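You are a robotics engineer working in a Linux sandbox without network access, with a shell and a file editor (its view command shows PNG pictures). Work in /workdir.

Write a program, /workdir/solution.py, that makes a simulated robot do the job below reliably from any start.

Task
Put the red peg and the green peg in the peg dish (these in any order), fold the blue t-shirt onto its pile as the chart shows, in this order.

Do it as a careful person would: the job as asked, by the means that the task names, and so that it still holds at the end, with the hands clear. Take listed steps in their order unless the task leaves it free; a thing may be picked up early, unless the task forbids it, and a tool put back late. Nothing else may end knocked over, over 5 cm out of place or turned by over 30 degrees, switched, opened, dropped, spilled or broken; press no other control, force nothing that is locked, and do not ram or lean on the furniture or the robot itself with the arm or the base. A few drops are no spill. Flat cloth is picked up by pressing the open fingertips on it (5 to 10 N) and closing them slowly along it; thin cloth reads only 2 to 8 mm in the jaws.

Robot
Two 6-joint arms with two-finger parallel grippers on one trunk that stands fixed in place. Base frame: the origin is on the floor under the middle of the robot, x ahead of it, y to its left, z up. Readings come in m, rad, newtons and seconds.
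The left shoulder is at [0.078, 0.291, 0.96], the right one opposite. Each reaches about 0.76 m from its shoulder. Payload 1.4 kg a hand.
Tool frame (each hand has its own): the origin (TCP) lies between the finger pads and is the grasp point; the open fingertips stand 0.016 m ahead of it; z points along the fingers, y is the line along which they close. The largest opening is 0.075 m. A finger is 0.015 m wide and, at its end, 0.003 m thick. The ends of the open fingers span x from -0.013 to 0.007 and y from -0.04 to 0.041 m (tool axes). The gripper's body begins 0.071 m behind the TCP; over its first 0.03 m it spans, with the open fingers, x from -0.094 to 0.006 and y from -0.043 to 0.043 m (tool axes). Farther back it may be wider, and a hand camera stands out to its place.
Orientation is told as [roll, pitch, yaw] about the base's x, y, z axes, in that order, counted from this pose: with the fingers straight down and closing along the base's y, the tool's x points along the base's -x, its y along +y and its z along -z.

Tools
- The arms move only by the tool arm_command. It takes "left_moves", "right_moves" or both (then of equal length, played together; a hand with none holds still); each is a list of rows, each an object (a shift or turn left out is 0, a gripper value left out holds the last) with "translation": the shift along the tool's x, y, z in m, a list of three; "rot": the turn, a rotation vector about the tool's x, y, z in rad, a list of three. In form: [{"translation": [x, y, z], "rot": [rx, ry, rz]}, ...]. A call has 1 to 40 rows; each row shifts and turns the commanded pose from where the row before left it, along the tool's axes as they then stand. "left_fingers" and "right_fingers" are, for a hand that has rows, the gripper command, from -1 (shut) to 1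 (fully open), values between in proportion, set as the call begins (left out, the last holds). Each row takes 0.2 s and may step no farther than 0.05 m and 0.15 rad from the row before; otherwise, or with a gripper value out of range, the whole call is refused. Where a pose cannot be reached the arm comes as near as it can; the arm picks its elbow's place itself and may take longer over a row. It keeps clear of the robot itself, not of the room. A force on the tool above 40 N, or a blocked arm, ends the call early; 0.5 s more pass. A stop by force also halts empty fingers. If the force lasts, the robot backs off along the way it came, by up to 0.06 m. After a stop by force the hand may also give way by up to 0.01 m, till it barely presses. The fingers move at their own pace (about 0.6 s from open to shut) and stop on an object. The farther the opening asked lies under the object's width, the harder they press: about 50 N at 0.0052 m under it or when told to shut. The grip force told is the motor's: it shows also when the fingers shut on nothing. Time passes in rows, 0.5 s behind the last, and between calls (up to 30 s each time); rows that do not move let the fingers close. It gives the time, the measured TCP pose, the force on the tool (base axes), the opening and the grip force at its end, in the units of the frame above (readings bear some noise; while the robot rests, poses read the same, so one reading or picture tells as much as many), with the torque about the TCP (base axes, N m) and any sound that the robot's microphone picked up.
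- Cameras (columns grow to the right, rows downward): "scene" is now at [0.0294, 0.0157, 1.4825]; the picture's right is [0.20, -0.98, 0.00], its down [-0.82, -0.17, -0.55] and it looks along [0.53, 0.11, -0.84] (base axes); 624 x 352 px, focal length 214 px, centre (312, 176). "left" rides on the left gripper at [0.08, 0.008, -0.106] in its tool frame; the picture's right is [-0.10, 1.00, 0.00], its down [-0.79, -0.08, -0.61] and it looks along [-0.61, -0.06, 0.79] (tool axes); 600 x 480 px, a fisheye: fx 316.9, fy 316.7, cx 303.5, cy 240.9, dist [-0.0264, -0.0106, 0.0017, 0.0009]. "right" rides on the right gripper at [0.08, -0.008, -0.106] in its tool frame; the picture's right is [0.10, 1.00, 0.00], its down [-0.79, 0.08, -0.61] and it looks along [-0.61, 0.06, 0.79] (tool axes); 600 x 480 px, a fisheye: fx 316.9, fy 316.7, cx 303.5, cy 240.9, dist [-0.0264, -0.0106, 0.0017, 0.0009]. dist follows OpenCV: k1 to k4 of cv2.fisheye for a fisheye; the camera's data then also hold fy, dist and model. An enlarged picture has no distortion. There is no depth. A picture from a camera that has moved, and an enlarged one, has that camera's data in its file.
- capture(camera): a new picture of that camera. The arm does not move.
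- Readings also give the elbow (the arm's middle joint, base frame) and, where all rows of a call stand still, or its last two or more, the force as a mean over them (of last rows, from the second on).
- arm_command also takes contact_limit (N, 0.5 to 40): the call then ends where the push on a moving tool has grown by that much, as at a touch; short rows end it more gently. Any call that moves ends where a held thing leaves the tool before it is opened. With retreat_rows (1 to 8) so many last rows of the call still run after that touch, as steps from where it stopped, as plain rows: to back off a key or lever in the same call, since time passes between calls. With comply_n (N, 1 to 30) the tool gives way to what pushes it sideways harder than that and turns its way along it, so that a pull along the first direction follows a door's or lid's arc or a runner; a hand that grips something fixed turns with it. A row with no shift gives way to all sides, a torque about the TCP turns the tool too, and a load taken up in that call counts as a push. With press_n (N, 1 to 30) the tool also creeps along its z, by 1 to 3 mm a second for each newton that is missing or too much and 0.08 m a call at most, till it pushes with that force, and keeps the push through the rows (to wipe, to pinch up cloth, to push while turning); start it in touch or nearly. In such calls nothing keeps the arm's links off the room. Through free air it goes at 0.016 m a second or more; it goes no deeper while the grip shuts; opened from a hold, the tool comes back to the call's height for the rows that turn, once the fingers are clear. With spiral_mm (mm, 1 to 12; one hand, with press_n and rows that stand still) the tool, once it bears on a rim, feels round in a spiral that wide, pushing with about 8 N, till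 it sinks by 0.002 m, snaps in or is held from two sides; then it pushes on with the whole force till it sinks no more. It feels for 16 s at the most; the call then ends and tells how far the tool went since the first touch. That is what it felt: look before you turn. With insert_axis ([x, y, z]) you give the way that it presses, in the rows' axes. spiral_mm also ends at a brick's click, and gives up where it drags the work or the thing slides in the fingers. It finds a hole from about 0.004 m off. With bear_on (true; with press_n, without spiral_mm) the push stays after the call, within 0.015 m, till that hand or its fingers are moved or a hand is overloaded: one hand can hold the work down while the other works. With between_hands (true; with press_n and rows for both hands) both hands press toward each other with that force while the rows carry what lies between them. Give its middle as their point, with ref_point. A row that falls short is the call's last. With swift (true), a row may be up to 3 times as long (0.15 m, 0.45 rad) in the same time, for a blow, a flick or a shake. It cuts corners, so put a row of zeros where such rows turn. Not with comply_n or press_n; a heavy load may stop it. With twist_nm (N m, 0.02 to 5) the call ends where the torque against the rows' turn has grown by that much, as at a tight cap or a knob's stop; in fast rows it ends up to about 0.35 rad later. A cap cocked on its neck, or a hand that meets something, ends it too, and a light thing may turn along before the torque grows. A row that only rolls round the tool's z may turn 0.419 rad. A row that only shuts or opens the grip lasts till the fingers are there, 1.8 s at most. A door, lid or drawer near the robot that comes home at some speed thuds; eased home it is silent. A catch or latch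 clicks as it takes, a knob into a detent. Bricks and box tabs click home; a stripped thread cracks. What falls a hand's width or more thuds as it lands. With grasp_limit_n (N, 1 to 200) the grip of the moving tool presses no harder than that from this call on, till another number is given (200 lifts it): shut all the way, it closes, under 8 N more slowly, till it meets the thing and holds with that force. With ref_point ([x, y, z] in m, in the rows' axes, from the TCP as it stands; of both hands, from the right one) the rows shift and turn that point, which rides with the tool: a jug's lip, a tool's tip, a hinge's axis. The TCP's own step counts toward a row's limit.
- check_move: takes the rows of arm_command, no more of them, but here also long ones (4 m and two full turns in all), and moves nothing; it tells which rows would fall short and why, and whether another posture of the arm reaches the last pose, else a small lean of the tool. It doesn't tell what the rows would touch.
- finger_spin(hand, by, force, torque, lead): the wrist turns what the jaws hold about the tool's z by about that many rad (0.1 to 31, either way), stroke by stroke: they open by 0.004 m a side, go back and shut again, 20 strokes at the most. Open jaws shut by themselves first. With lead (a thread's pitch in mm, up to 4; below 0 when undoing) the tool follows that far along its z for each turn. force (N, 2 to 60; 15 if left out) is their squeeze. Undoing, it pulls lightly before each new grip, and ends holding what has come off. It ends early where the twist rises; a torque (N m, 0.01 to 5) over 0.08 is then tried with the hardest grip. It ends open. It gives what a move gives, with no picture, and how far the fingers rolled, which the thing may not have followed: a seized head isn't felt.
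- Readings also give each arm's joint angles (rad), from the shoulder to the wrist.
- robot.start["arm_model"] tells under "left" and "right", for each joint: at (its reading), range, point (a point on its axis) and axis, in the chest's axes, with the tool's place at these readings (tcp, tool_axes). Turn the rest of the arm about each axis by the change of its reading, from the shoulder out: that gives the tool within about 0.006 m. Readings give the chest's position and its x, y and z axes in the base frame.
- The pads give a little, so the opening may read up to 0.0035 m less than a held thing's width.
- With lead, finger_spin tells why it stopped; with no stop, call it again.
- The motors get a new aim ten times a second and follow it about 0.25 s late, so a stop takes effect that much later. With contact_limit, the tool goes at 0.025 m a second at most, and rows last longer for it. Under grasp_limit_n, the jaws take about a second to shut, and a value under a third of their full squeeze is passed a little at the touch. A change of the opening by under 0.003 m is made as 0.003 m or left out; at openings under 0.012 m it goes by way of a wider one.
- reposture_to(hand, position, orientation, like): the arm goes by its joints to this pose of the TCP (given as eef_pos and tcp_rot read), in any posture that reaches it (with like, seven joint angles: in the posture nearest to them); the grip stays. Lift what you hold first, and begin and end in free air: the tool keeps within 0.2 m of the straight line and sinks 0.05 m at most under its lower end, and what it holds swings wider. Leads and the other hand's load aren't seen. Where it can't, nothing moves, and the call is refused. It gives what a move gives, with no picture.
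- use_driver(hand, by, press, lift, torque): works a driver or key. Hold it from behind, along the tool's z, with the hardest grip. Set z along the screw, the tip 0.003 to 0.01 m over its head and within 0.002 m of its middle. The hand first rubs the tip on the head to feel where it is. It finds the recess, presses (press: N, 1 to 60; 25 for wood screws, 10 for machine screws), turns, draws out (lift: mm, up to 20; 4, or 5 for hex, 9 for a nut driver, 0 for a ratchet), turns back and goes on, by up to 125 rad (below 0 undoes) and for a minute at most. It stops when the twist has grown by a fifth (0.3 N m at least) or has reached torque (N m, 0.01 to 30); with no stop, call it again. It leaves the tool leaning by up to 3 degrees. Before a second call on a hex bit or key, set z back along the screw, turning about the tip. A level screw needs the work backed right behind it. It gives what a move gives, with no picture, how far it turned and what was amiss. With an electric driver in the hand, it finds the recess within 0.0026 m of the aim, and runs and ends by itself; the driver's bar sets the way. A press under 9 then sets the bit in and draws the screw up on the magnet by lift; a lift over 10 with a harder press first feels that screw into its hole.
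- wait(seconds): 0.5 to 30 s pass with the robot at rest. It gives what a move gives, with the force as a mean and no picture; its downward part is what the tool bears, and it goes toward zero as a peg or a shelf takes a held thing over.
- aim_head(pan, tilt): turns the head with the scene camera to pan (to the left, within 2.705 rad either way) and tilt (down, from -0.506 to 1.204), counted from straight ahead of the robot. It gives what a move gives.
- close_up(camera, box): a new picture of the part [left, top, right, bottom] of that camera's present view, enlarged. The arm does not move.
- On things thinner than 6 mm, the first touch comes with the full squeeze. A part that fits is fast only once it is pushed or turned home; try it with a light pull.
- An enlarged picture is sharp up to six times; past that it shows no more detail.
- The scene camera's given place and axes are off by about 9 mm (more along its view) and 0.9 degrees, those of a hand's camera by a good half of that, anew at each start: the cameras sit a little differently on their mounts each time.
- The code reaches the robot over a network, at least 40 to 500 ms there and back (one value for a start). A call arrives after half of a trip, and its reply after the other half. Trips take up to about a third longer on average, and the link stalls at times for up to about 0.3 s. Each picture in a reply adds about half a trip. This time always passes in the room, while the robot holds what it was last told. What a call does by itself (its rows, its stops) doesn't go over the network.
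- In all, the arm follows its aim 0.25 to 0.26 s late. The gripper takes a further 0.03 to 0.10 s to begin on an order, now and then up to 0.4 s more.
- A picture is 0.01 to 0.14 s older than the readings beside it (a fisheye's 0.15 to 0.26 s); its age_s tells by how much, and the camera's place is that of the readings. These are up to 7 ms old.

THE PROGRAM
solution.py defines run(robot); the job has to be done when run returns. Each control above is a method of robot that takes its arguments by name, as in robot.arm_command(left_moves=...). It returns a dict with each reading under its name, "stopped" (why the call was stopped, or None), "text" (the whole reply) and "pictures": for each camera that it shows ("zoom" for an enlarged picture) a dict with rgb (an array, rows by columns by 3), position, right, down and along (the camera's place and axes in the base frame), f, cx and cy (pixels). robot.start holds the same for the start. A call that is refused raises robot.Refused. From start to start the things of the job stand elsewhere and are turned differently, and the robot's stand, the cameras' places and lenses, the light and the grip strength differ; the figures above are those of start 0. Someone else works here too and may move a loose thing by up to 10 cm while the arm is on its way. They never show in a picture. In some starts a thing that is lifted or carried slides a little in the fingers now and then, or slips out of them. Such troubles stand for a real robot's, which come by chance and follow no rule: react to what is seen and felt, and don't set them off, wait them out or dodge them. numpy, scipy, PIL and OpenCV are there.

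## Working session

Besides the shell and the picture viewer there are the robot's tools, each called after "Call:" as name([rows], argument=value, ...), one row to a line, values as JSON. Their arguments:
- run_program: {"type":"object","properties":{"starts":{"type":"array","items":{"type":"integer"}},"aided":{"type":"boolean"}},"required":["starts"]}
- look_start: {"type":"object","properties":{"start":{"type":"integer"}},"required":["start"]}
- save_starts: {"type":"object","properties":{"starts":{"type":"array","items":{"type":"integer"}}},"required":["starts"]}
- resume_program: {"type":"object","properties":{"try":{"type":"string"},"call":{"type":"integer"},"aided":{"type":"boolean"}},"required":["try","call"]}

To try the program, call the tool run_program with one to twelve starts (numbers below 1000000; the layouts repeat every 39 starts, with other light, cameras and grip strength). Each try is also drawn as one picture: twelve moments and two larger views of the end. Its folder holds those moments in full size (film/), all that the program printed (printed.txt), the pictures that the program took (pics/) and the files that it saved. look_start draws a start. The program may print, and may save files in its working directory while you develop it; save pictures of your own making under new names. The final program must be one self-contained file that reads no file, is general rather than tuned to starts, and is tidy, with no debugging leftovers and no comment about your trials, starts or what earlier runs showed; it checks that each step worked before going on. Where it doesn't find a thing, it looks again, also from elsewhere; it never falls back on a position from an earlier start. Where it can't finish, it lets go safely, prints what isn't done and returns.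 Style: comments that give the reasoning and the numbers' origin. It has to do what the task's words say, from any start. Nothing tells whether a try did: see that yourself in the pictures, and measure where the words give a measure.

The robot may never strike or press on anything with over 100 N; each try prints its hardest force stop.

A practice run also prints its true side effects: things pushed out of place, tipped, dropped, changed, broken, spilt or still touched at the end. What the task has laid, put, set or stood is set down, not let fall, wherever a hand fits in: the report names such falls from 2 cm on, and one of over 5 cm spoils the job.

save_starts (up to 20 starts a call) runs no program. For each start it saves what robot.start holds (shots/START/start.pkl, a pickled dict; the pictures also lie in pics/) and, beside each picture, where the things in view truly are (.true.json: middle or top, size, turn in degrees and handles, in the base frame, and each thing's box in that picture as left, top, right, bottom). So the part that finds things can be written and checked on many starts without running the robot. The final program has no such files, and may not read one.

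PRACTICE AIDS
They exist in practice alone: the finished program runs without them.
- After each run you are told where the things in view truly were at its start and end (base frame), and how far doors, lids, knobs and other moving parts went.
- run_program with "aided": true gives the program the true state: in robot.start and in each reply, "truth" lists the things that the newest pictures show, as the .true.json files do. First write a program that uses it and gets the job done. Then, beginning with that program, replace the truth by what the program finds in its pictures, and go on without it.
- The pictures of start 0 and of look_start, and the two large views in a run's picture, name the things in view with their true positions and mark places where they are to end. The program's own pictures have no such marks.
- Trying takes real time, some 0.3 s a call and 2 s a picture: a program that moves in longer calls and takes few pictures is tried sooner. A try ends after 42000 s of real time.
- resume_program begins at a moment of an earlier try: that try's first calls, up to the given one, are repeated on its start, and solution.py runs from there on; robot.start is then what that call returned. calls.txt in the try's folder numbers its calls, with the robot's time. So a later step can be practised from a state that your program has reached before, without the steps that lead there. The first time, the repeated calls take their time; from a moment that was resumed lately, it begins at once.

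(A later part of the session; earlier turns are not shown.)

```bash
cd /workdir; cat p/a_head.py p/e_arms.py p/f_push.py
```

```text
"""Put two pegs in their dish, then fold a crumpled t-shirt onto its pile."""
import contextlib
import itertools

import cv2
import numpy as np
from scipy import ndimage
from scipy.spatial.transform import Rotation

TABLE = 0.74                       # height of the table top, m
UP = np.array([0.0, 0.0, 1.0])
HANDS = ('left', 'right')
LEFT, RIGHT = 0, 1


class Trouble(Exception):
    """A step that cannot be done."""


class Slip(Trouble):
    """A step that went wrong, and is worth another try."""


class Blocked(Slip):
    """A pose that the arms did not get to."""


def length(v):
    return np.sqrt(np.einsum('...i,...i', v, v))


def unit(v):
    return v / (length(v)[..., None] + 1e-12)


def heading(angle):
    return np.stack([np.cos(angle), np.sin(angle)], -1)


def bearing(v):
    return np.arctan2(v[..., 1], v[..., 0])


def across(v):
    """The level vector v turned a quarter to the left."""
    return np.stack([-v[..., 1], v[..., 0]], -1)


def beyond(values):
    return np.maximum(values, 0)


def wrap(angle, period=2 * np.pi):
    return (angle + period / 2) % period - period / 2


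def at_height(xy, z):
    xy = np.asarray(xy)[..., :2]
    return np.concatenate([xy, np.broadcast_to(z, xy.shape[:-1])[..., None]], -1)


# ---------------------------------------------------------------- the robot
# Each joint trails its command by LAG_BIAS +- LAG_FRICTION (rad), by the way it last turned.
LAG_BIAS = np.array([0.0, 0.003, -0.005, 0.004, -0.001, 0.0])
LAG_FRICTION = np.array([0.004, 0.012, 0.011, 0.008, 0.006, 0.006])
PARK = np.array([inverse(hand, np.array([0.162, 0.473 * SIDE[hand], 1.024]),
                         tool_axes(1.05 * SIDE[hand], 0.2)) for hand in BOTH])


class Body:
    """Arms and cameras: plays joint paths as rows, and takes pictures."""

    def __init__(self, robot):
        self.robot, self.reading, self.room = robot, robot.start, Room()
        self.aim = self.joints()              # what the arms were last told
        self.refusal = ''                     # the reply to the last rows, if the robot cut them short
        self.mounts = ([], [])                # measured errors of the hand cameras' places
        self.offsets = ([np.zeros(2)], [np.zeros(2)])   # where a hand found things, less where the head did
        self.pinched = [DOWN, DOWN]           # tool axes in which the held cloth lies untwisted
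        for hand in BOTH:
            self._correct_mount(hand, View(robot.start['pictures'][HANDS[hand]]))

    def pose(self, hand):
        axes = Rotation.from_euler('xyz', self.reading[HANDS[hand] + '_tcp_rot']).as_matrix() @ DOWN
        return self.reading[HANDS[hand] + '_eef_pos'] + TIP * axes[:, 2], axes

    def joints(self):
        return np.array([inverse(hand, *self.pose(hand)) for hand in BOTH])

    def tip(self, hand):
        return self.pose(hand)[0]

    def offset(self, hand):
        """Where this hand finds things, less where the head sees them."""
        return np.median(self.offsets[hand][-5:], 0)

    def opening(self, hand):
        return self.reading[HANDS[hand] + '_gripper_width']

    def force(self, hand):
        return np.array(self.reading[HANDS[hand] + '_contact_force'])

    def _send(self, path, hands, opening, **options):
        call = {}
        for hand in hands:
            tip, axes, _ = forward(hand, np.vstack([self.aim[hand], path[:, hand]]))
            back = np.swapaxes(axes[:-1], 1, 2)
            shifts = (back @ np.diff(tip - TIP * axes[..., 2], axis=0)[..., None])[..., 0]
            turns = Rotation.from_matrix(back @ axes[1:]).as_rotvec()
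            call[HANDS[hand] + '_moves'] = [{'translation': shift, 'rot': turn} for shift, turn
                                            in zip(shifts.tolist(), turns.tolist())]
            if opening is not None:
                call[HANDS[hand] + '_fingers'] = float(2 * opening / FULL_OPENING - 1)
        self.reading = self.robot.arm_command(**call, **options)
        # After a stop the robot counts on from where the arms are.
        self.refusal = self.reading['text'] if 'hand out of reach' in self.reading['text'] else ''
        done = not (self.reading['stopped'] or self.refusal)
        self.aim[hands] = (path[-1] if done else self.joints())[hands]
        for hand in hands if self.refusal else []:
            self._settle(hand)
        return done

    def _settle(self, hand):
        """Make the present pose the commanded one, which is unknown after rows that fell short."""
        self.aim[hand], name = self.joints()[hand], HANDS[hand]
        with contextlib.suppress(self.robot.Refused):
            self.reading = self.robot.reposture_to(hand=name, position=self.reading[name + '_eef_pos'],
                                                   orientation=self.reading[name + '_tcp_rot'])

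    def play(self, path, hands, speed=0.24, opening=None, **options):
        """Follow a joint path from where the arms are, at one speed or one for each of its legs.

        False if a stop ended it.
        """
        hands, path = list(hands), np.array(path)
        path[1:] += LAG_BIAS + LAG_FRICTION * np.tanh(np.diff(path, axis=0) / 0.008)
        path[0] = self.aim
        knots = np.arange(len(path))
        fine = np.linspace(0, knots[-1], 8 * knots[-1] + 1)

        def along(where):
            return np.apply_along_axis(lambda q: np.interp(where, knots, q), 0, path)

        tip, axes, _ = forward(np.array(hands), along(fine)[:, hands])
        # A row lasts 0.2 s, and may shift 0.05 m and turn 0.15 rad, or three times that if swift.
        swift = np.max(speed) > 0.245
        shift = length(np.diff(tip - TIP * axes[..., 2], axis=0))
        shift /= 0.2 * np.repeat(speed * np.ones(knots[-1]), 8)[:, None]
        turn = length(np.diff(axes, axis=0).reshape(len(fine) - 1, -1, 9)) / np.sqrt(2)
        rows = np.r_[0, np.cumsum(np.maximum(shift, turn / (0.3 if swift else 0.14)).max(1) + 1e-6)]
        path = along(np.interp(np.linspace(0, rows[-1], int(rows[-1]) + 2)[1:], rows, fine))
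        if swift:
            options['swift'] = True
        return all(self._send(path[k:k + 40], hands, opening, **options)
                   for k in range(0, len(path), 40))

    def fingers(self, hands, opening, **options):
        """Open or shut the jaws. Rows that creep by a hair take less time than one that stands still."""
        self._send(self.aim + 0.0004 * np.array([1, -1, 0])[:, None, None], list(hands), opening, **options)

    def grasp(self, hand, force):
        """Shut the jaws with a limited force. They are slow at that, so wait till they rest."""
        for _ in range(4):
            before = self.opening(hand)
            self._send(self.aim[None], [hand], 0.0, grasp_limit_n=force)
            if abs(self.opening(hand) - before) < 0.002:
                break

    def lead(self, tracks, twist=0.1, turns=None, **options):
        """Lead the tips through {hand: points}; twist tells how firmly they keep their axes."""
        path, fault = plan_carry(self.room, self.joints(), tracks, turns, twist)
        note('lead fault', fault)  #dev
        while not self.play(path, tracks, **options) and self.refusal and self._keep_wider():
            passed = np.argmin(sum(length(track - self.tip(hand)) for hand, track in tracks.items()))
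            rest = {hand: track[min(passed + 1, len(track) - 1):] for hand, track in tracks.items()}
            path, options = plan_carry(self.room, self.joints(), rest)[0], {'speed': 0.15}
        self.room.wider[:] = 0

    def _keep_wider(self):
        """After a stop, keep farther from the other arm if that was in the way, else from the room."""
        self.room.wider[int('other arm' in self.refusal)] += 1.5 * MARGIN
        return self.room.wider.sum() < 4 * MARGIN

    def press(self, targets, force, opening=None):
        """Bring the tips down to {hand: point} and push on what is there with about that force.

        The soft arm is commanded past the point; where the surface proves to be lower than
        reckoned, the force falls short and the push is renewed from where the hand has got to.
        """
        tracks = {hand: point + np.outer([0.025, 0.012, 0], UP) for hand, point in targets.items()}
        path, fault = plan_carry(self.room, self.joints(), tracks, twist=0.1)
        note('press fault', fault)  #dev
        hands, speed = list(targets), [0.2, 0.1, 0.04, 0.05]        # a faster touch is a knock
        for _ in range(3):
            pushed = [pressing(hand, path[-1, hand], force) for hand in BOTH]
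            self.play([*path, pushed], hands, speed, opening)
            hands = [hand for hand in hands if not 0.75 * force < self.force(hand)[2] < force + 6]
            if not hands:
                break
            path, speed = self.joints()[None], 0.05

    def transit(self, goals, speed=0.45, **options):
        """Go to joint goals {hand: q} through free air; after a stop, by a wider way."""
        while True:
            path, fault = plan_transit(self.room, self.joints(), goals)
            note('transit fault', fault)  #dev
            done = fault < 2 * MARGIN and self.play(path, goals, speed, **options)
            if done or not self._keep_wider():
                break
        self.room.wider[:] = 0
        if not done:
            raise Blocked('there is no free way for the arms')

    def parked(self, hand):
        return np.abs(self.aim[hand] - PARK[hand]).max() < 0.1

    def park(self, hands=BOTH):
        """Take the hands out of the scene camera's view."""
        if away := {hand: PARK[hand] for hand in hands if not self.parked(hand)}:
            self.transit(away)

    def scene(self, region=None):
        """A picture from the head, enlarged to some points on the table if they are given."""
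        if region is None:
            self.wide = View(self.robot.capture(camera='scene')['pictures']['scene'])
            return self.wide
        pixels, size = self.wide.pixels(at_height(region, TABLE)), self.wide.rgb.shape[1::-1]
        box = np.clip([pixels.min(0), pixels.max(0)], 0, size).astype(int)
        return View(self.robot.close_up(camera='scene', box=box.ravel().tolist())['pictures']['zoom'])

    def hand_view(self, hand):
        """A picture from a hand, in which places compare well with that hand's readings."""
        picture = self.robot.capture(camera=HANDS[hand])['pictures'][HANDS[hand]]
        return self._correct_mount(hand, View(picture))

    def _correct_mount(self, hand, view):
        """Shift the camera so that it sees the two fingertips where they are."""
        tip, axes = self.pose(hand)
        dark = (view.light < np.log(75)) & ~view.blue
        labels = cv2.connectedComponents(cv2.medianBlur(dark.astype(np.uint8), 5))[1]
        column, row = view.pixels(tip - 0.096 * axes[:, 2]).astype(int)
        gripper = dark & (labels == np.bincount(labels[row - 30:row, column - 40:column + 40].ravel(),
                                                dark[row - 30:row, column - 40:column + 40].ravel()).argmax())
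        view.hidden = cv2.dilate((gripper | (view.light < np.log(16))).astype(np.uint8), np.ones((9, 9))) > 0
        half = self.opening(hand) / 2 + 0.0015
        tips = tip + np.array([[0.005, -half, 0], [0.005, half, 0]]) @ axes.T
        expected, seen = view.pixels(tips), []
        for column, row in expected.astype(int):
            rows, columns = np.nonzero(gripper[row - 45:row + 40, column - 35:column + 35])
            if len(rows) and 0 < rows.min() and np.count_nonzero(rows < rows.min() + 8) < 90:
                seen.append([column - 35 + columns[rows < rows.min() + 3].mean(), row - 45 + rows.min()])
        if half > 0.018 and len(seen) == 2 and length(np.diff(seen - expected, axis=0)[0]) < 16:
            rays = view.rays(seen)
            off_ray = np.eye(3) - rays[:, :, None] * rays[:, None, :]
            self.mounts[hand].append(axes.T @ np.linalg.solve(
                off_ray.sum(0) + 0.02 * np.eye(3), np.einsum('kij,kj', off_ray, tips - view.position)))
            note('mount', hand, self.mounts[hand][-1] * 1000)  #dev
        if self.mounts[hand]:
            view.position += axes @ np.median(self.mounts[hand], 0)
        return view


# ---------------------------------------------------------------- sliding the pile and the dish
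# Both may stand where the shirt has to be spread, and the pile where only one hand reaches it.
# They are slid as far as need be, and back again in the end.
PILE_SIZE, DISH_SIZE = np.array([0.212, 0.176]), np.array([0.13, 0.12])
PUSH_GAP = 0.035        # the fingers come down this far from a side, which covers the head camera's error
CORNERS = np.array([[1, 1], [-1, 1], [-1, -1], [1, -1], [1, 1]]) / 2
# All pushes that are considered: the way, the side, the slant off its normal (with more, the
# fingers slide along the side), and the turn on the way.
WAYS, SIDES, SLANTS, TURNS = (a.ravel() for a in np.meshgrid(
    np.geomspace(0.008, 0.22, 13), np.arange(4) * np.pi / 2, np.linspace(-0.25, 0.25, 5),
    np.linspace(-3, 3, 5), indexing='ij'))
TURNS = TURNS * WAYS


def placed(points, middle, angle):
    """Points (ahead, to the left) of a thing, for one or many poses of it."""
    ahead = heading(np.asarray(angle))[..., None, :]
    return middle[..., None, :] + points[:, :1] * ahead + points[:, 1:] * across(ahead)


def drawing_path(body, start, goal, top):
    """The best hand, and its joints on the way, for drawing a flat thing from one middle and angle to another."""
    shares, best = np.linspace(0, 1, 7), (np.inf, None)
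    turns = shares * wrap(goal[1] - start[1])
    tracks = placed(np.array([[0, 0], [-0.03, 0], [-0.06, 0], [0.04, 0]]),
                    start[0] + np.outer(shares, goal[0] - start[0]), start[1] + turns)
    for hand, k in itertools.product(BOTH, range(tracks.shape[1])):
        track = at_height(tracks[:, k] + body.offset(hand), top)
        costs, poses = grips(body.room, hand, track[0], start[1] + np.pi / 2, np.pi / 2, 0.5, turns[-1])
        axes = forward(hand, poses)[1]
        path = inverse(hand, track[:, None], np.array([turned(axes, turn) for turn in turns]))
        costs += (0.15 * k + 10 * beyond(np.maximum(JOINT_MIN - path, path - JOINT_MAX)).max((0, 2))
                  + 100 * beyond(MARGIN - body.room.clearance(forward(hand, path)[2])).max((0, 2)))
        if costs.size and costs.min() < best[0]:
            best = (costs.min(), (hand, path[:, np.argmin(costs)]))
    if best[1] is None:
        raise Blocked('a thing that has to be slid is out of reach')
    note('drag hand', best[1][0], 'cost', best[0])  #dev
    return best[1]


def draw(body, start, goal, top, force):
    """Lay the open fingers on a flat thing and draw it over the table. Returns where its middle has got to."""
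    hand, path = drawing_path(body, start, goal, top)
    tips = forward(hand, path)[0]
    body.transit({hand: shifted(hand, path[0], 0.06 * UP)}, opening=FULL_OPENING)
    body.press({hand: tips[0]}, force)
    # The soft arm trails a dragging command by some 0.001 m for each newton, so that reaches farther.
    error, lead = body.tip(hand) - tips[0], at_height(0.001 * force * unit((tips[-1] - tips[0])[:2]), 0.0)
    rows = np.tile(body.joints(), (len(path), 1, 1))
    rows[1:, hand] = [pressing(hand, shifted(hand, q, error + lead), force) for q in path[1:]]
    body.play(rows, [hand], 0.1)
    note('drag short', tips[-1] + error - body.tip(hand))  #dev
    middle = goal[0] + (body.tip(hand) - error - tips[-1])[:2]
    body.lead({hand: [body.tip(hand) + 0.06 * UP]})
    body.park()
    return middle


class Box:
    """The pile or the dish: where it stands, where it was found, and how it is slid."""

    def __init__(self, body, name, colour_map, size, top, middle, angle):
        self.body, self.name, self.colour_map, self.size, self.top = body, name, colour_map, size, top
        self.middle, self.angle = middle, angle
        self.border = along_border(CORNERS * size, 0.012)
        self.shortfall = {}                 # by how much pushes fell short, for each hand and side
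        self.beside = np.zeros(MAP_SHAPE, bool)     # map of what has its colour but is no part of it
        self.locate()
        self.home = (self.middle, self.angle)

    def locate(self):
        """Look for the box round where it should be.

        The head sees the near sides low and the far sides high, so the outline is taken at
        two thirds of the height. A shirt on top makes that up to 0.01 m wider all round.
        """
        view = self.body.scene(self.middle + 0.27 * heading(np.arange(8) * np.pi / 4))
        seen = self.colour_map(view, (TABLE + 2 * self.top) / 3) & ~self.beside
        fits = [fit_shape(grown(seen, -rim), self.border, self.middle, self.angle, 0.12, 0.5) for rim in (0, 0.01)]
        misfit, self.middle, self.angle = min(fits, key=lambda fit: fit[0])
        note(self.name, self.middle, np.degrees(self.angle), 'misfit', misfit)  #dev
        if misfit > 0.016:
            raise Trouble(f'the {self.name} is not in sight')
        corners = placed(CORNERS * self.size, self.middle, self.angle)
        self.map = polygon(corners)
        self.cover = hull(self.map | polygon(view.cast(view.pixels(at_height(corners, self.top)), TABLE)))
        self.body.room.put(self.name, self.map, self.top)

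    def from_home(self, middle, angle):
        return length(middle - self.home[0]) + self.size[0] / 2 * np.abs(wrap(angle - self.home[1]))

    def best_pose(self, cost):
        """Of the poses within 0.35 m and 0.4 rad of the present one, that of the least cost."""
        x, y, turn = (a.ravel() for a in np.meshgrid(*[np.linspace(-0.35, 0.35, 71)] * 2, np.linspace(-0.4, 0.4, 9)))
        middles, angles = self.middle + np.stack([x, y], -1), self.angle + turn
        best = np.argmin(cost(middles, angles))
        return middles[best], angles[best]

    def drag(self, cost):
        """Draw the box to the pose of the least cost. At 13 N the folded shirts hold better on each other than on the table."""
        for _ in range(3):
            middle, angle = self.best_pose(cost)
            note('drag goal', middle, np.degrees(angle), 'cost', cost(self.middle, self.angle), '->', cost(middle, angle))  #dev
            if cost(self.middle, self.angle) < cost(middle, angle) + 0.018:
                return
            with self.body.room.touching(self.name):
                self.middle, self.angle = draw(self.body, (self.middle, self.angle), (middle, angle), self.top, 13.0), angle
            self.locate()

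    def _contacts(self):
        """Where each push meets its side, and whether that is possible.

        Friction under a sliding box acts at its corners, so a force whose line passes the middle
        at d bends its way by d / (half diagonal)^2 for each metre. Two fingertips carry the
        force anywhere between them.
        """
        inward, across_side = heading(self.angle + SIDES), np.abs(np.sin(SIDES)) > 0.5
        deep, wide = self.size[1 * across_side] / 2, self.size[1 * ~across_side] / 2
        wanted = -((deep ** 2 + wide ** 2) * TURNS / WAYS + deep * np.sin(SLANTS)) / np.cos(SLANTS)
        aside = np.clip(wanted, 0.055 - wide, wide - 0.055)
        possible = (np.abs(wanted - aside) < 0.03) & ((SLANTS == 0) | (self.name == 'pile'))     # the dish is too smooth for a slant
        return aside[:, None] * across(inward) - deep[:, None] * inward, possible

    def _pose(self, k, contact):
        """The best hand, joints and opening with which push k begins, or None.

        The flat side of the fingers faces the box, or their slanting side if they lean well
        back. Where they lean sideways for reach they are brought together, so that the upper
        fingertip stays below the top of the lowest shirt; so they steer it for 0.1 m at the most.
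        """
        inward = heading(self.angle + SIDES[k])
        lead, lean = (a.ravel() for a in np.meshgrid([-0.05, -0.2, 0.55], np.linspace(-0.7, 0.7, 15)))
        axes = tool_axes(bearing(inward) + np.pi * (lead < 0), lead)
        axes = Rotation.from_rotvec(np.outer(lean, at_height(inward, 0.0))).as_matrix() @ axes
        opening = np.minimum(FULL_OPENING, 0.01 / (np.abs(np.sin(lean)) + 1e-6))
        heights = TABLE + 0.009 + opening / 2 * np.abs(np.sin(lean))
        tips = np.stack([self.middle + contact - PUSH_GAP * inward, self._track(k, contact)[-1]])
        q = inverse(BOTH[:, None, None], at_height(tips, 0.0)[:, None] + np.outer(heights, UP),
                    np.stack([axes, turned(axes, TURNS[k])]))
        spare = np.minimum(q - JOINT_MIN, JOINT_MAX - q).min((1, 3))
        cost = 2 * lean ** 2 + (lead + 0.2) ** 2 + 2 * np.maximum(0.2 - spare, 0)
        for hand, way in sorted(zip(*np.nonzero((spare > 0.02) & ((opening > 0.06) | (WAYS[k] < 0.1)))), key=cost.__getitem__)[:6]:
            if self.body.room.clearance(forward(hand, q[hand, :, way])[2]).min() > MARGIN / 2:
                return hand, q[hand, 0, way], opening[way]
        return None

    def _track(self, k, contact):
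        shares = np.linspace(0, 1, 5)
        ahead = heading(self.angle + SIDES[k] + SLANTS[k] + shares * TURNS[k] / 2)
        return (self.middle + shares[:, None] * WAYS[k] * ahead
                + length(contact) * heading(bearing(contact) + shares * TURNS[k]))

    def _plan(self, cost, room_left):
        """The first of the two pushes that lower the cost most, or None if none is worth making."""
        contacts, possible = self._contacts()
        _, short, spots = np.unique(np.round(contacts / 0.03), True, True, axis=0)
        possible &= np.array([self._pose(k, contacts[k]) is not None for k in short])[spots.ravel()]
        pushes = np.flatnonzero(possible)
        effort = 0.008 + WAYS[pushes] * (0.02 + 0.2 * SLANTS[pushes] ** 2) + 0.01 * np.abs(TURNS[pushes])

        def after(middle, angle):
            return (middle + WAYS[pushes, None] * heading(angle + (SIDES + SLANTS + TURNS / 2)[pushes]),
                    angle + TURNS[pushes])

        middles, angles = after(self.middle, self.angle)
        once = cost(middles, angles)
        twice = np.min(cost(*after(middles[:, None], angles[:, None])) + effort, -1, initial=np.inf)
        total = effort + np.minimum(once, 0.92 * twice + 0.08 * once) + 3 * np.maximum(-room_left(middles), 0)
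        for best in np.argsort(total)[:400]:
            if total[best] > cost(self.middle, self.angle) - 0.006:
                break
            if pose := self._pose(pushes[best], contacts[pushes[best]]):
                return pushes[best], contacts[pushes[best]], *pose
        return None

    def push(self, cost, free):
        """Push the box by its sides to where the cost of its middle and angle is least.

        free maps the distance to other things and to the table's edge.
        """
        body, spare = self.body, min(sample(free, self.middle), self.size[1] / 2 + 0.01)
        for _ in range(10):
            with body.room.touching(self.name):
                plan = self._plan(cost, lambda middles: sample(free, middles) - spare)
            if not plan:
                return
            k, contact, hand, q, opening = plan
            inward, key, track = heading(self.angle + SIDES[k]), (hand, SIDES[k]), self._track(k, contact)
            goal = track[-1] - length(contact) * heading(bearing(contact) + TURNS[k])
            note('push', self.name, 'side', round(SIDES[k] / np.pi * 2), 'slant', SLANTS[k], 'way', WAYS[k], 'turn', np.degrees(TURNS[k]), 'expect', goal, 'hand', hand, 'opening', opening, 'short', self.shortfall.get(key))  #dev
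            above = (self.top - TABLE + 0.03) * UP
            body.transit({hand: shifted(hand, q, above)}, opening=opening)
            tip, axes, _ = forward(hand, q)
            track = tip + at_height(track - track[0] + (PUSH_GAP + self.shortfall.get(key, 0.0)) * inward, 0.0)
            back = track[-1] - at_height(0.025 * inward, 0.0)
            turns = np.array([turned(axes, share * TURNS[k]) for share in (0, 0, 0, 0.25, 0.5, 0.75, 1, 1, 1)])
            with body.room.touching(self.name):
                body.lead({hand: [tip + 0.025 * UP, tip, *track, back, back + above]}, turns={hand: turns},
                          speed=[0.12, 0.04, 0.06] + [0.1] * 5 + [0.2])
            body.room.put(self.name, self.map | (length(MAP_POINTS - goal) < self.size[0] / 2), self.top)
            body.park()
            self.middle, self.angle = goal, self.angle + TURNS[k]
            self.locate()
            self.shortfall[key] = np.clip(self.shortfall.get(key, 0.0) + (goal - self.middle) @ inward, -0.025, 0.03)


def find_pile(body, table):
    """The pile is the print with an outline of the right size round it; its angle is that of the collar."""
    view = body.scene(MAP_POINTS[grown(table.shirt | table.pile, 0.03)][::50])
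    cloth, border = cloth_map(view, PILE_TOP - 0.014), along_border(CORNERS * PILE_SIZE, 0.012)
    fits = [fit_shape(cloth, border, sun, angle, 0.024, 0.4) for sun, angle in find_prints(view, PILE_TOP)]
    if not fits:
        raise Trouble('the pile is not in sight')
    return Box(body, 'pile', cloth_map, PILE_SIZE, PILE_TOP, *min(fits, key=lambda fit: fit[0])[1:])
```

```bash
cd /workdir; cat p/d_see.py p/c_plan.py
```

```text
# ---------------------------------------------------------------- seeing
class View:
    """One picture: its geometry, and the colour classes of its pixels."""

    def __init__(self, picture):
        self.rgb = np.asarray(picture['rgb'])
        self.position = np.array(picture['position'], float)
        self.axes = np.array([picture[k] for k in ('right', 'down', 'along')], float)
        self.focal = np.array([picture['f'], picture.get('fy', picture['f'])])
        self.centre = np.array([picture['cx'], picture['cy']])
        self.fisheye = picture['dist'] if picture.get('model') == 'fisheye' else None
        # Logarithms of colour ratios do not change with shade; the 6 calms dark pixels.
        red, green, blue = np.moveaxis(
            np.log(cv2.GaussianBlur(self.rgb.astype(np.float32), (0, 0), 0.7) + 6), -1, 0)
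        r, b = red - green, blue - green
        self.warmth, self.light = r - b, np.maximum(np.maximum(red, green), blue)
        self.vivid = np.abs(r)
        # Wood reads r = 0 to 0.2 and b = -0.1 to -0.4; each limit is about half way to a thing.
        lit = self.light > np.log(30)
        self.red = lit & (r + 0.5 * b > 0.25) & (r > 0.35)
        self.green = lit & (r < -0.12) & (b < -0.2) & (r + b < -0.5)
        self.yellow = lit & (b < -0.9) & (np.abs(r - 0.1) < 0.3)
        self.blue = lit & (b - r > 0.42) & (b > 0.08)
        # The printed sun is paler than the dish, but has blue all round it.
        within_blue = ndimage.binary_fill_holes(ndimage.binary_dilation(self.blue, iterations=2))
        self.sun = within_blue & (b < -0.55) & (np.abs(r - 0.1) < 0.3)

    def _radius(self, angle):
        if self.fisheye is None:
            return np.tan(np.minimum(angle, 1.5))
        return angle * np.polyval(np.r_[self.fisheye[::-1], 1], angle ** 2)

    def pixels(self, points):
        local = (points - self.position) @ self.axes.T
        off_axis = length(local[..., :2]) + 1e-9
        scale = self._radius(np.arctan2(off_axis, local[..., 2])) / off_axis
        return self.centre + self.focal * local[..., :2] * scale[..., None]

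    def rays(self, pixels):
        offset = (np.asarray(pixels, float) - self.centre) / self.focal
        table = np.linspace(0, 1.4, 400)
        angle = np.interp(length(offset), self._radius(table), table)
        return at_height(unit(offset) * np.sin(angle)[..., None], np.cos(angle)) @ self.axes

    def cast(self, pixels, z):
        """Where the pixels' rays meet the level z."""
        rays = self.rays(pixels)
        return (self.position + rays * (z - self.position[2]) / np.minimum(rays[..., 2:], -0.02))[..., :2]

    def on_level(self, z, *images, points=MAP_POINTS):
        """Pixel images laid out as maps, as if all they show lay at the level z."""
        where = np.clip(self.pixels(at_height(points, z)), -9, 9999).astype(np.float32)
        maps = [cv2.remap(image.astype(np.float32), where, None, cv2.INTER_LINEAR) for image in images]
        return [m > 0.5 if image.dtype == bool else m for m, image in zip(maps, images)]


def disc(radius):
    return cv2.getStructuringElement(cv2.MORPH_ELLIPSE, (2 * round(radius / CELL) + 1,) * 2)


def grown(mask, by):
    """A map region grown by some metres, or shrunk if they are below zero."""
    return (cv2.dilate if by > 0 else cv2.erode)(mask.astype(np.uint8), disc(abs(by))) > 0


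def area(mask):
    return np.count_nonzero(mask) * CELL ** 2


def parts(mask, least):
    """The connected parts of a map region that cover at least some square metres, largest first."""
    _, labels, facts, _ = cv2.connectedComponentsWithStats(mask.astype(np.uint8))
    sizes = facts[1:, cv2.CC_STAT_AREA] * CELL ** 2
    return [labels == k + 1 for k in np.argsort(-sizes) if sizes[k] >= least]


def outline(mask):
    """The outer border of a region's largest part, anticlockwise, in metres."""
    borders = cv2.findContours(mask.astype(np.uint8), cv2.RETR_EXTERNAL, cv2.CHAIN_APPROX_NONE)[0]
    return MAP_ORIGIN + CELL * max(borders, key=cv2.contourArea)[:, 0, ::-1]


def polygon(corners):
    cells = np.round(16 * (np.asarray(corners) - MAP_ORIGIN) / CELL).astype(np.int32)
    return cv2.fillPoly(np.zeros(MAP_SHAPE, np.uint8), [cells[:, ::-1]], 1, shift=4) > 0


def hull(mask):
    return polygon(cv2.convexHull(MAP_POINTS[mask].astype(np.float32))[:, 0])


def rectangle(mask):
    """Middle, size (short, long) and direction of the long side of the least box round a region."""
    middle, size, degrees = cv2.minAreaRect(MAP_POINTS[mask].astype(np.float32))
    return np.array(middle), np.sort(size), np.radians(degrees + 90 * (size[0] < size[1]))


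def box_of(mask, up):
    """Middle, direction, width and length of a boxy region that lies within 0.35 rad of a direction.

    The outermost 2 % at each side do not count, so that a small tip does not move the box.
    """
    ups = heading(bearing(up) + np.linspace(-0.35, 0.35, 71))
    axes = np.stack([across(ups), ups], 1)
    low, high = np.percentile(axes @ MAP_POINTS[mask].T, [2, 98], axis=-1)
    best = np.argmin(ndimage.uniform_filter1d(np.prod(high - low, -1), 7))
    return (low + high)[best] / 2 @ axes[best], ups[best], *(high - low)[best] / 0.96


def straight_side(mask, outward):
    """A point on the longest straight piece of a region's border that faces about outward,
    that piece's own normal, and its length."""
    border = outline(mask)
    normals = -across(unit(np.roll(border, -5, 0) - np.roll(border, 5, 0)))
    border = border[(normals @ outward > 0.85) & ((border - MAP_POINTS[mask].mean(0)) @ outward > 0)]
    if len(border) < 10:
        return MAP_POINTS[mask].mean(0), outward, 0.0
    reach = heading(bearing(outward) + np.linspace(-0.3, 0.3, 41)) @ border.T
    on_line = (np.abs(reach[:, ::3, None] - reach[:, None]) < 0.004).reshape(-1, len(border))
    points = border[on_line[np.argmax(on_line.sum(1))]]
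    normal = np.linalg.eigh(np.cov(points.T))[1][:, 0]
    normal *= np.sign(normal @ outward)
    return points.mean(0) + CELL / 2 * normal, normal, len(points) * CELL


def along_border(corners, step):
    """Points at even steps on the lines through some corners."""
    way = np.r_[0, np.cumsum(length(np.diff(corners, axis=0)))]
    return np.stack([np.interp(np.arange(0, way[-1], step), way, a) for a in np.transpose(corners)], -1)


def fit_shape(mask, shape, middle, angle, span, swing):
    """Shift and turn points, from a guessed pose, till they lie on a region's border.

    Returns their root mean square distance from it, and the pose. No point counts for more
    than 0.02 m, so that a part may be hidden or touch something else.
    """
    field = np.minimum(np.abs(distance_to(mask)), 0.02) ** 2
    for span, step, swing, turns in ((span, 0.012, swing, 21), (0.014, 0.002, swing / 8, 11)):
        steps = np.arange(-span, span + 1e-6, step)
        middles = middle + np.stack(np.meshgrid(steps, steps), -1).reshape(-1, 2)
        angles = angle + np.linspace(-swing, swing, turns)
        misfit = np.array([sample(field, middles[:, None] + shape @ [way, across(way)]).mean(1)
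                           for way in heading(angles)])
        i, j = np.unravel_index(np.argmin(misfit), misfit.shape)
        middle, angle = middles[j], angles[i]
    return np.sqrt(misfit.min()), middle, angle


def cloth_map(view, z=TABLE):
    """Map of the blue cloth, with its print: all that is less warm than wood between blue."""
    blue, warmth, light = view.on_level(z, view.blue, view.warmth, view.light)
    blue = grown(grown(blue, -0.002), 0.002)
    closed = grown(grown(blue, 0.016), -0.016)
    ring = grown(closed, 0.03) & ~closed & (light > np.log(90))
    if not ring.any():
        return blue
    pale = (warmth < np.median(warmth[ring]) - 0.2) & (light > np.log(90))
    return ndimage.binary_fill_holes(blue | closed & pale)


def find_front(view, things):
    """Map of how far each cell lies behind the table's front edge.

    The edge is the longest straight step from dim to bright that has all things behind it.
    If none shows, the table reaches under the trunk.
    """
    light = cv2.GaussianBlur(view.on_level(TABLE, view.light)[0], (0, 0), 2)
    seen = ~grown((light < np.log(85)) | things, 0.014) & (length(MAP_POINTS - [0.3, 0]) < 0.65)
    slope = np.stack(np.gradient(light), -1)
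    seen &= length(slope) > 0.008
    points, slope, held = MAP_POINTS[seen], unit(slope[seen]), MAP_POINTS[things][::20]
    best = (0.3 * 0.004 / CELL ** 2, heading(0.0), 0.1)      # an edge shows for 0.3 m at least
    for inward in heading(np.radians(np.arange(-70, 70, 0.5))):
        along = slope @ inward
        votes, steps = np.histogram(points @ inward, 200, (-0.2, 0.6),
                                    weights=np.sign(along) * (np.abs(along) > 0.95))
        votes = np.convolve(votes, [0.25, 0.5, 0.25], 'same') * (steps[1:] < np.min(held @ inward) + 0.02)
        if votes.max() > best[0]:
            best = (votes.max(), inward, steps[np.argmax(votes) + 1])
    return MAP_POINTS @ best[1] - best[2]


def find_chart(view, things, depth):
    """Map of the chart, which stands on the table and is less warm in colour than the wood."""
    warmth, light = (cv2.medianBlur(m, 5) for m in view.on_level(TABLE, view.warmth, view.light))
    ring = grown(things, 0.05) & ~grown(things, 0.025) & (depth > 0.02) & (light > np.log(90))
    pale = ((warmth < np.median(warmth[ring]) - 0.12) & (light > np.median(light[ring]) - 0.3)
            & (np.abs(depth - 0.47) < 0.27) & ~grown(things, 0.01) & (length(MAP_POINTS) < 1.0))
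    writing = np.abs(cv2.Laplacian(light, cv2.CV_32F))
    found = parts(grown(grown(pale, 0.008), -0.028), 0.004)
    if not found:
        return np.zeros(MAP_SHAPE, bool)
    return hull(grown(max(found, key=lambda part: writing[part].sum()), 0.022))


def find_cloths(view):
    """Maps of the broad blue things within reach, from left to right."""
    blue = cloth_map(view) & (length(MAP_POINTS - [0.1, 0]) < 0.85)
    cores = parts(grown(blue, -0.024), 0.0005)
    found = [grown(core, 0.04) & blue for core in cores if length(MAP_POINTS[core].mean(0)) < 0.85]
    return sorted(found, key=lambda part: -MAP_POINTS[part][:, 1].mean())


def find_prints(view, z):
    """The suns of face-up shirts: where each is, and the direction from the waves under it to it."""
    yellow, blue, light = view.on_level(z, view.sun, view.blue, view.light)
    white = ~blue & ~yellow & (light > np.log(110)) & grown(cloth_map(view, z), -0.006)
    prints = []
    for part in parts(grown(yellow, -0.004), 0.0002):
        sun = MAP_POINTS[part].mean(0)
        waves = MAP_POINTS[white & (np.abs(length(MAP_POINTS - sun) - 0.07) < 0.022)]
        if len(waves) > 30:
            prints.append((sun, bearing(sun - waves.mean(0))))
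    return prints


def dish_map(view, z):
    """Map of the yellow dish as if it lay at the level z; empty if it does not show."""
    yellow = grown(grown(view.on_level(z, view.yellow)[0], 0.006), -0.006)
    found = parts(yellow & (length(MAP_POINTS) < 1.0), 0.006)
    return hull(found[0]) if found else np.zeros(MAP_SHAPE, bool)


def find_dish(view):
    """Map of the yellow dish at the height of its rim, or None."""
    dish = dish_map(view, TABLE + 0.025)
    return dish if dish.any() else None


# ---------------------------------------------------------------- maps and motion planning
CELL = 0.002                                     # side of a map cell, m
MAP_ORIGIN, MAP_SHAPE = np.array([-0.1, -0.9]), (550, 900)     # rows along x, columns along y
MAP_POINTS = MAP_ORIGIN + CELL * np.stack(np.indices(MAP_SHAPE), -1)
# The trunk's shoulder plate, with the 0.017 m that the robot itself keeps from it.
PLATE = np.array([[-0.3, -0.427, 0.853], [0.174, 0.427, 0.912]])
MARGIN = 0.012                                   # covers the arms' lag and reading errors
ROOMY = 0.045                                    # the clearance that is kept where it costs little
BOTH = np.array([LEFT, RIGHT])


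def sample(field, xy):
    cells = np.moveaxis((np.asarray(xy)[..., :2] - MAP_ORIGIN) / CELL, -1, 0)
    flat = ndimage.map_coordinates(field, cells.reshape(2, -1), float, order=1, mode='nearest')
    return flat.reshape(cells.shape[1:])


def distance_to(mask):
    """Distance of each map cell from a region, below zero inside it."""
    outside, inside = (cv2.distanceTransform(m.astype(np.uint8), cv2.DIST_L2, 5)
                       for m in (mask == 0, mask != 0))
    return np.clip((outside - inside) * CELL, -1, 1)


def box_distance(excess):
    return length(np.maximum(excess, 0)) + np.minimum(excess.max(-1), 0)


class Room:
    """What the arms keep clear of: table, trunk, and named blocks that stand on the table."""

    def __init__(self):
        self.blocks = {}
        self.touched = ()                 # the blocks that are being worked on, and are not avoided
        self.wider = np.zeros(2)          # further distance to keep from the room, and between the arms

    def put(self, name, mask, top):
        self.blocks[name] = (distance_to(mask), top)

    @contextlib.contextmanager
    def touching(self, *names):
        self.touched = names
        try:
            yield
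        finally:
            self.touched = ()

    def clearance(self, balls):
        """Free space round each ball; the two finger balls may touch the table."""
        free = box_distance(np.abs(balls - PLATE.mean(0)) - np.ptp(PLATE, axis=0) / 2)
        free[..., 2:] = np.minimum(free[..., 2:], balls[..., 2:, 2] - TABLE)
        for name, (field, top) in self.blocks.items():
            if name not in self.touched:
                free = np.minimum(free, box_distance(np.stack([sample(field, balls), balls[..., 2] - top], -1)))
        return free - RADII


def arm_gaps(a, b):
    """Free space between each ball of one arm and each of the other."""
    square = (np.sum(a * a, -1)[..., :, None] + np.sum(b * b, -1)[..., None, :]
              - 2 * a @ np.swapaxes(b, -1, -2))
    return np.sqrt(np.maximum(square, 0)) - ARM_RADII[:, None] - ARM_RADII


def refine(room, path, fixed, points, axes, pull, twist):
    """Bend a joint path (steps, hands, joints) toward wanted tips and axes (Gauss-Newton).

    pull and twist weigh the points and axes; what is marked fixed stays. The weights put
    joint ranges and clearance first, then the points, the axes and smoothness. Returns the
    path and its worst fault in metres: a point missed, or a ball far inside the margin.
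    """
    steps = len(path)
    loose = np.repeat(~fixed.ravel(), 6)
    change = np.diff(np.eye(steps), axis=0)
    smooth = np.kron(0.03 ** 2 * change.T @ change, np.diag([1, 1, 1, 0.4, 0.4, 0.3] * 2))
    probes = 1e-4 * np.vstack([np.zeros(12), np.eye(12)]).reshape(13, 1, 2, 6)

    def errors(q, wider=room.wider):
        tip, now, balls = forward(BOTH, q)
        gaps = arm_gaps(balls[..., 0, :, :], balls[..., 1, :, :]) - wider[1] - MARGIN / 2     # both arms stray
        free = np.minimum(room.clearance(balls) - wider[0], np.stack([gaps.min(-1), gaps.min(-2)], -2))
        turn = (now - axes) * twist[..., None, None]
        return np.concatenate([pull[..., None] * (tip - points),
                               -2 * beyond(MARGIN - free) - 0.15 * beyond(ROOMY - free),
                               turn[..., 1], turn[..., 2],
                               2 * (q - np.clip(q, JOINT_MIN, JOINT_MAX))], -1)

    def cost(q):
        return np.sum(errors(q) ** 2) + q.ravel() @ smooth @ q.ravel()

    worst, damping = cost(path), 1e-3
    for _ in range(30):
        error = errors(path + probes).reshape(13, steps, -1)
        slope = np.moveaxis(error[1:] - error[0], 0, 1) / 1e-4
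        normal = smooth.copy()
        for k, block in enumerate(slope @ np.swapaxes(slope, 1, 2)):
            normal[12 * k:12 * k + 12, 12 * k:12 * k + 12] += block
        descent = -(slope @ error[0][..., None]).ravel() - smooth @ path.ravel()
        normal, before = normal[np.ix_(loose, loose)], worst
        for _ in range(7):
            trial = path.copy()
            trial.reshape(-1)[loose] += np.linalg.solve(normal + damping * np.eye(len(normal)),
                                                        descent[loose])
            if (value := cost(trial)) < worst:
                path, worst, damping = trial, value, damping / 4
                break
            damping = damping * 6 + 1e-5
        if before - worst < 0.003 * before:
            break
    path = np.where(fixed[..., None], path, np.clip(path, JOINT_MIN - 0.02, JOINT_MAX + 0.02))
    error = errors(path, (0, 0))
    fault = np.maximum(length(error[..., :3]) * (pull >= 1), -error[..., 3:3 + len(RADII)].min(-1) / 2)
    return path, np.max(fault * ~fixed)


def plan_transit(room, start, goals, height=TABLE + 0.115):
    """A path to joint goals {hand: q} that climbs steeply and crosses above the heap."""
    end = np.array([goals.get(hand, start[hand]) for hand in BOTH])
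    share = 0.5 - 0.5 * np.cos(np.linspace(0, np.pi, 14))
    path = start + share[:, None, None] * (end - start)
    points, axes, _ = forward(BOTH, path)
    ramps = [points[k, :, 2] + 3 * length((points - points[k])[..., :2]) for k in (0, -1)]
    points[..., 2] = np.maximum(points[..., 2], np.minimum(height, np.minimum(*ramps)))
    fixed = np.tile([hand not in goals for hand in BOTH], (len(path), 1))
    fixed[[0, -1]] = True
    weights = np.ones(fixed.shape)
    return refine(room, path, fixed, points, axes, 0.2 * weights, 0.01 * weights)


def plan_carry(room, start, tracks, turns=None, twist=0.012):
    """A path on which tips follow {hand: points} and keep their axes, or take on {hand: axes}."""
    steps = 1 + len(next(iter(tracks.values())))
    path = np.tile(start, (steps, 1, 1))
    points, axes, _ = forward(BOTH, path)
    fixed = np.ones((steps, 2), bool)
    for hand, track in tracks.items():
        points[1:, hand], fixed[1:, hand] = track, False
    for hand, end in (turns or {}).items():
        if end.ndim == 2:
            turn = Rotation.from_matrix(end @ axes[0, hand].T).as_rotvec()
            end = Rotation.from_rotvec(np.linspace(0 * turn, turn, steps)[1:]).as_matrix() @ axes[0, hand]
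        axes[1:, hand] = end
    weights = np.ones(fixed.shape)
    # The search ends in the nearest hollow, so it begins at the wanted poses, or else at the start.
    wanted = np.clip(np.unwrap(inverse(BOTH, points, axes), axis=0), JOINT_MIN, JOINT_MAX)
    best = refine(room, np.where(fixed[..., None], path, wanted), fixed, points, axes, weights, twist * weights)
    if best[1] > MARGIN / 2:
        best = min(best, refine(room, path, fixed, points, axes, weights, twist * weights), key=lambda plan: plan[1])
    return best


def grips(room, hand, point, closing, slack, max_tilt, spin=0.0, lean=0.0):
    """Poses with both fingertips level at a point, best first: their costs and joints.

    closing is the wanted direction of the jaws' travel, and slack how far it may be off;
    max_tilt is passed only where nothing else reaches.
    The wrist keeps room for a later spin about the upright. With a lean it also stands out from
    the robot, and one fingertip is higher than the other.
    """
    off, flip, tilt = (a.ravel() for a in np.meshgrid(
        np.linspace(-1, 1, 15), (-0.5 * np.pi, 0.5 * np.pi), np.linspace(-1, 1, 19) * (max_tilt + 0.225)))
    axes = leaned(tool_axes(closing + off * slack + flip, tilt), np.array([lean, 0.0]))
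    tip = point + np.outer(np.abs(axes[:, 2, :2]) @ [0.007, 0.02], UP)
    q = inverse(hand, np.stack([tip, tip + 0.04 * UP]), axes)
    spare = np.minimum(q - JOINT_MIN, JOINT_MAX - q).min((0, 2))
    free = room.clearance(forward(hand, q[0])[2]).min(-1)
    cost = (0.5 * off ** 2 + 4 * tilt ** 2 + 25 * beyond(np.abs(tilt) - max_tilt) + 0.05 * q[0, :, 5] ** 2
            + 2 * beyond(0.15 - spare) + 30 * beyond(2 * MARGIN - free) + 100 * beyond(MARGIN - free)
            + 10 * beyond(np.abs(q[0, :, 5] + SIDE[hand] * spin) - JOINT_MAX[5]))
    order = [k for k in np.argsort(cost) if spare[k] > 0 and free[k] > MARGIN / 2]
    return cost[order], q[0, order]


def shifted(hand, q, by):
    """The joints for the pose of q moved by a vector."""
    tip, axes, _ = forward(hand, q)
    return inverse(hand, tip + by, axes)


def best_pair(options, rises, wider):
    """Of each hand's grips the cheapest two that keep the arms apart.

    That also holds when they are lifted by their rises, and when either hand trails the other upward.
    """
    if not all(len(cost) for cost, _ in options):
        return None
    costs, poses = zip(*([a[::len(a) // 130 + 1] for a in option] for option in options))
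    shares = ([0, 1, 0.4, 0], [0, 1, 0, 0.4])
    balls = [forward(hand, np.stack([shifted(hand, q, share * rises[hand] * UP) for share in shares[hand]], 1))[2]
             .astype(np.float32) for hand, q in enumerate(poses)]
    gap = np.array([arm_gaps(left, balls[RIGHT]).min((1, 2, 3)) for left in balls[LEFT]]) - wider
    cost = costs[LEFT][:, None] + costs[RIGHT] + 15 * beyond(ROOMY - gap) + 100 * beyond(2 * MARGIN - gap)
    i, j = np.unravel_index(np.argmin(np.where(gap > 0, cost, np.inf)), cost.shape)
    note('pair gap', gap[i, j] + wider, 'cost', cost[i, j])  #dev
    return (poses[LEFT][i], poses[RIGHT][j]) if gap[i, j] > 0 else None
```

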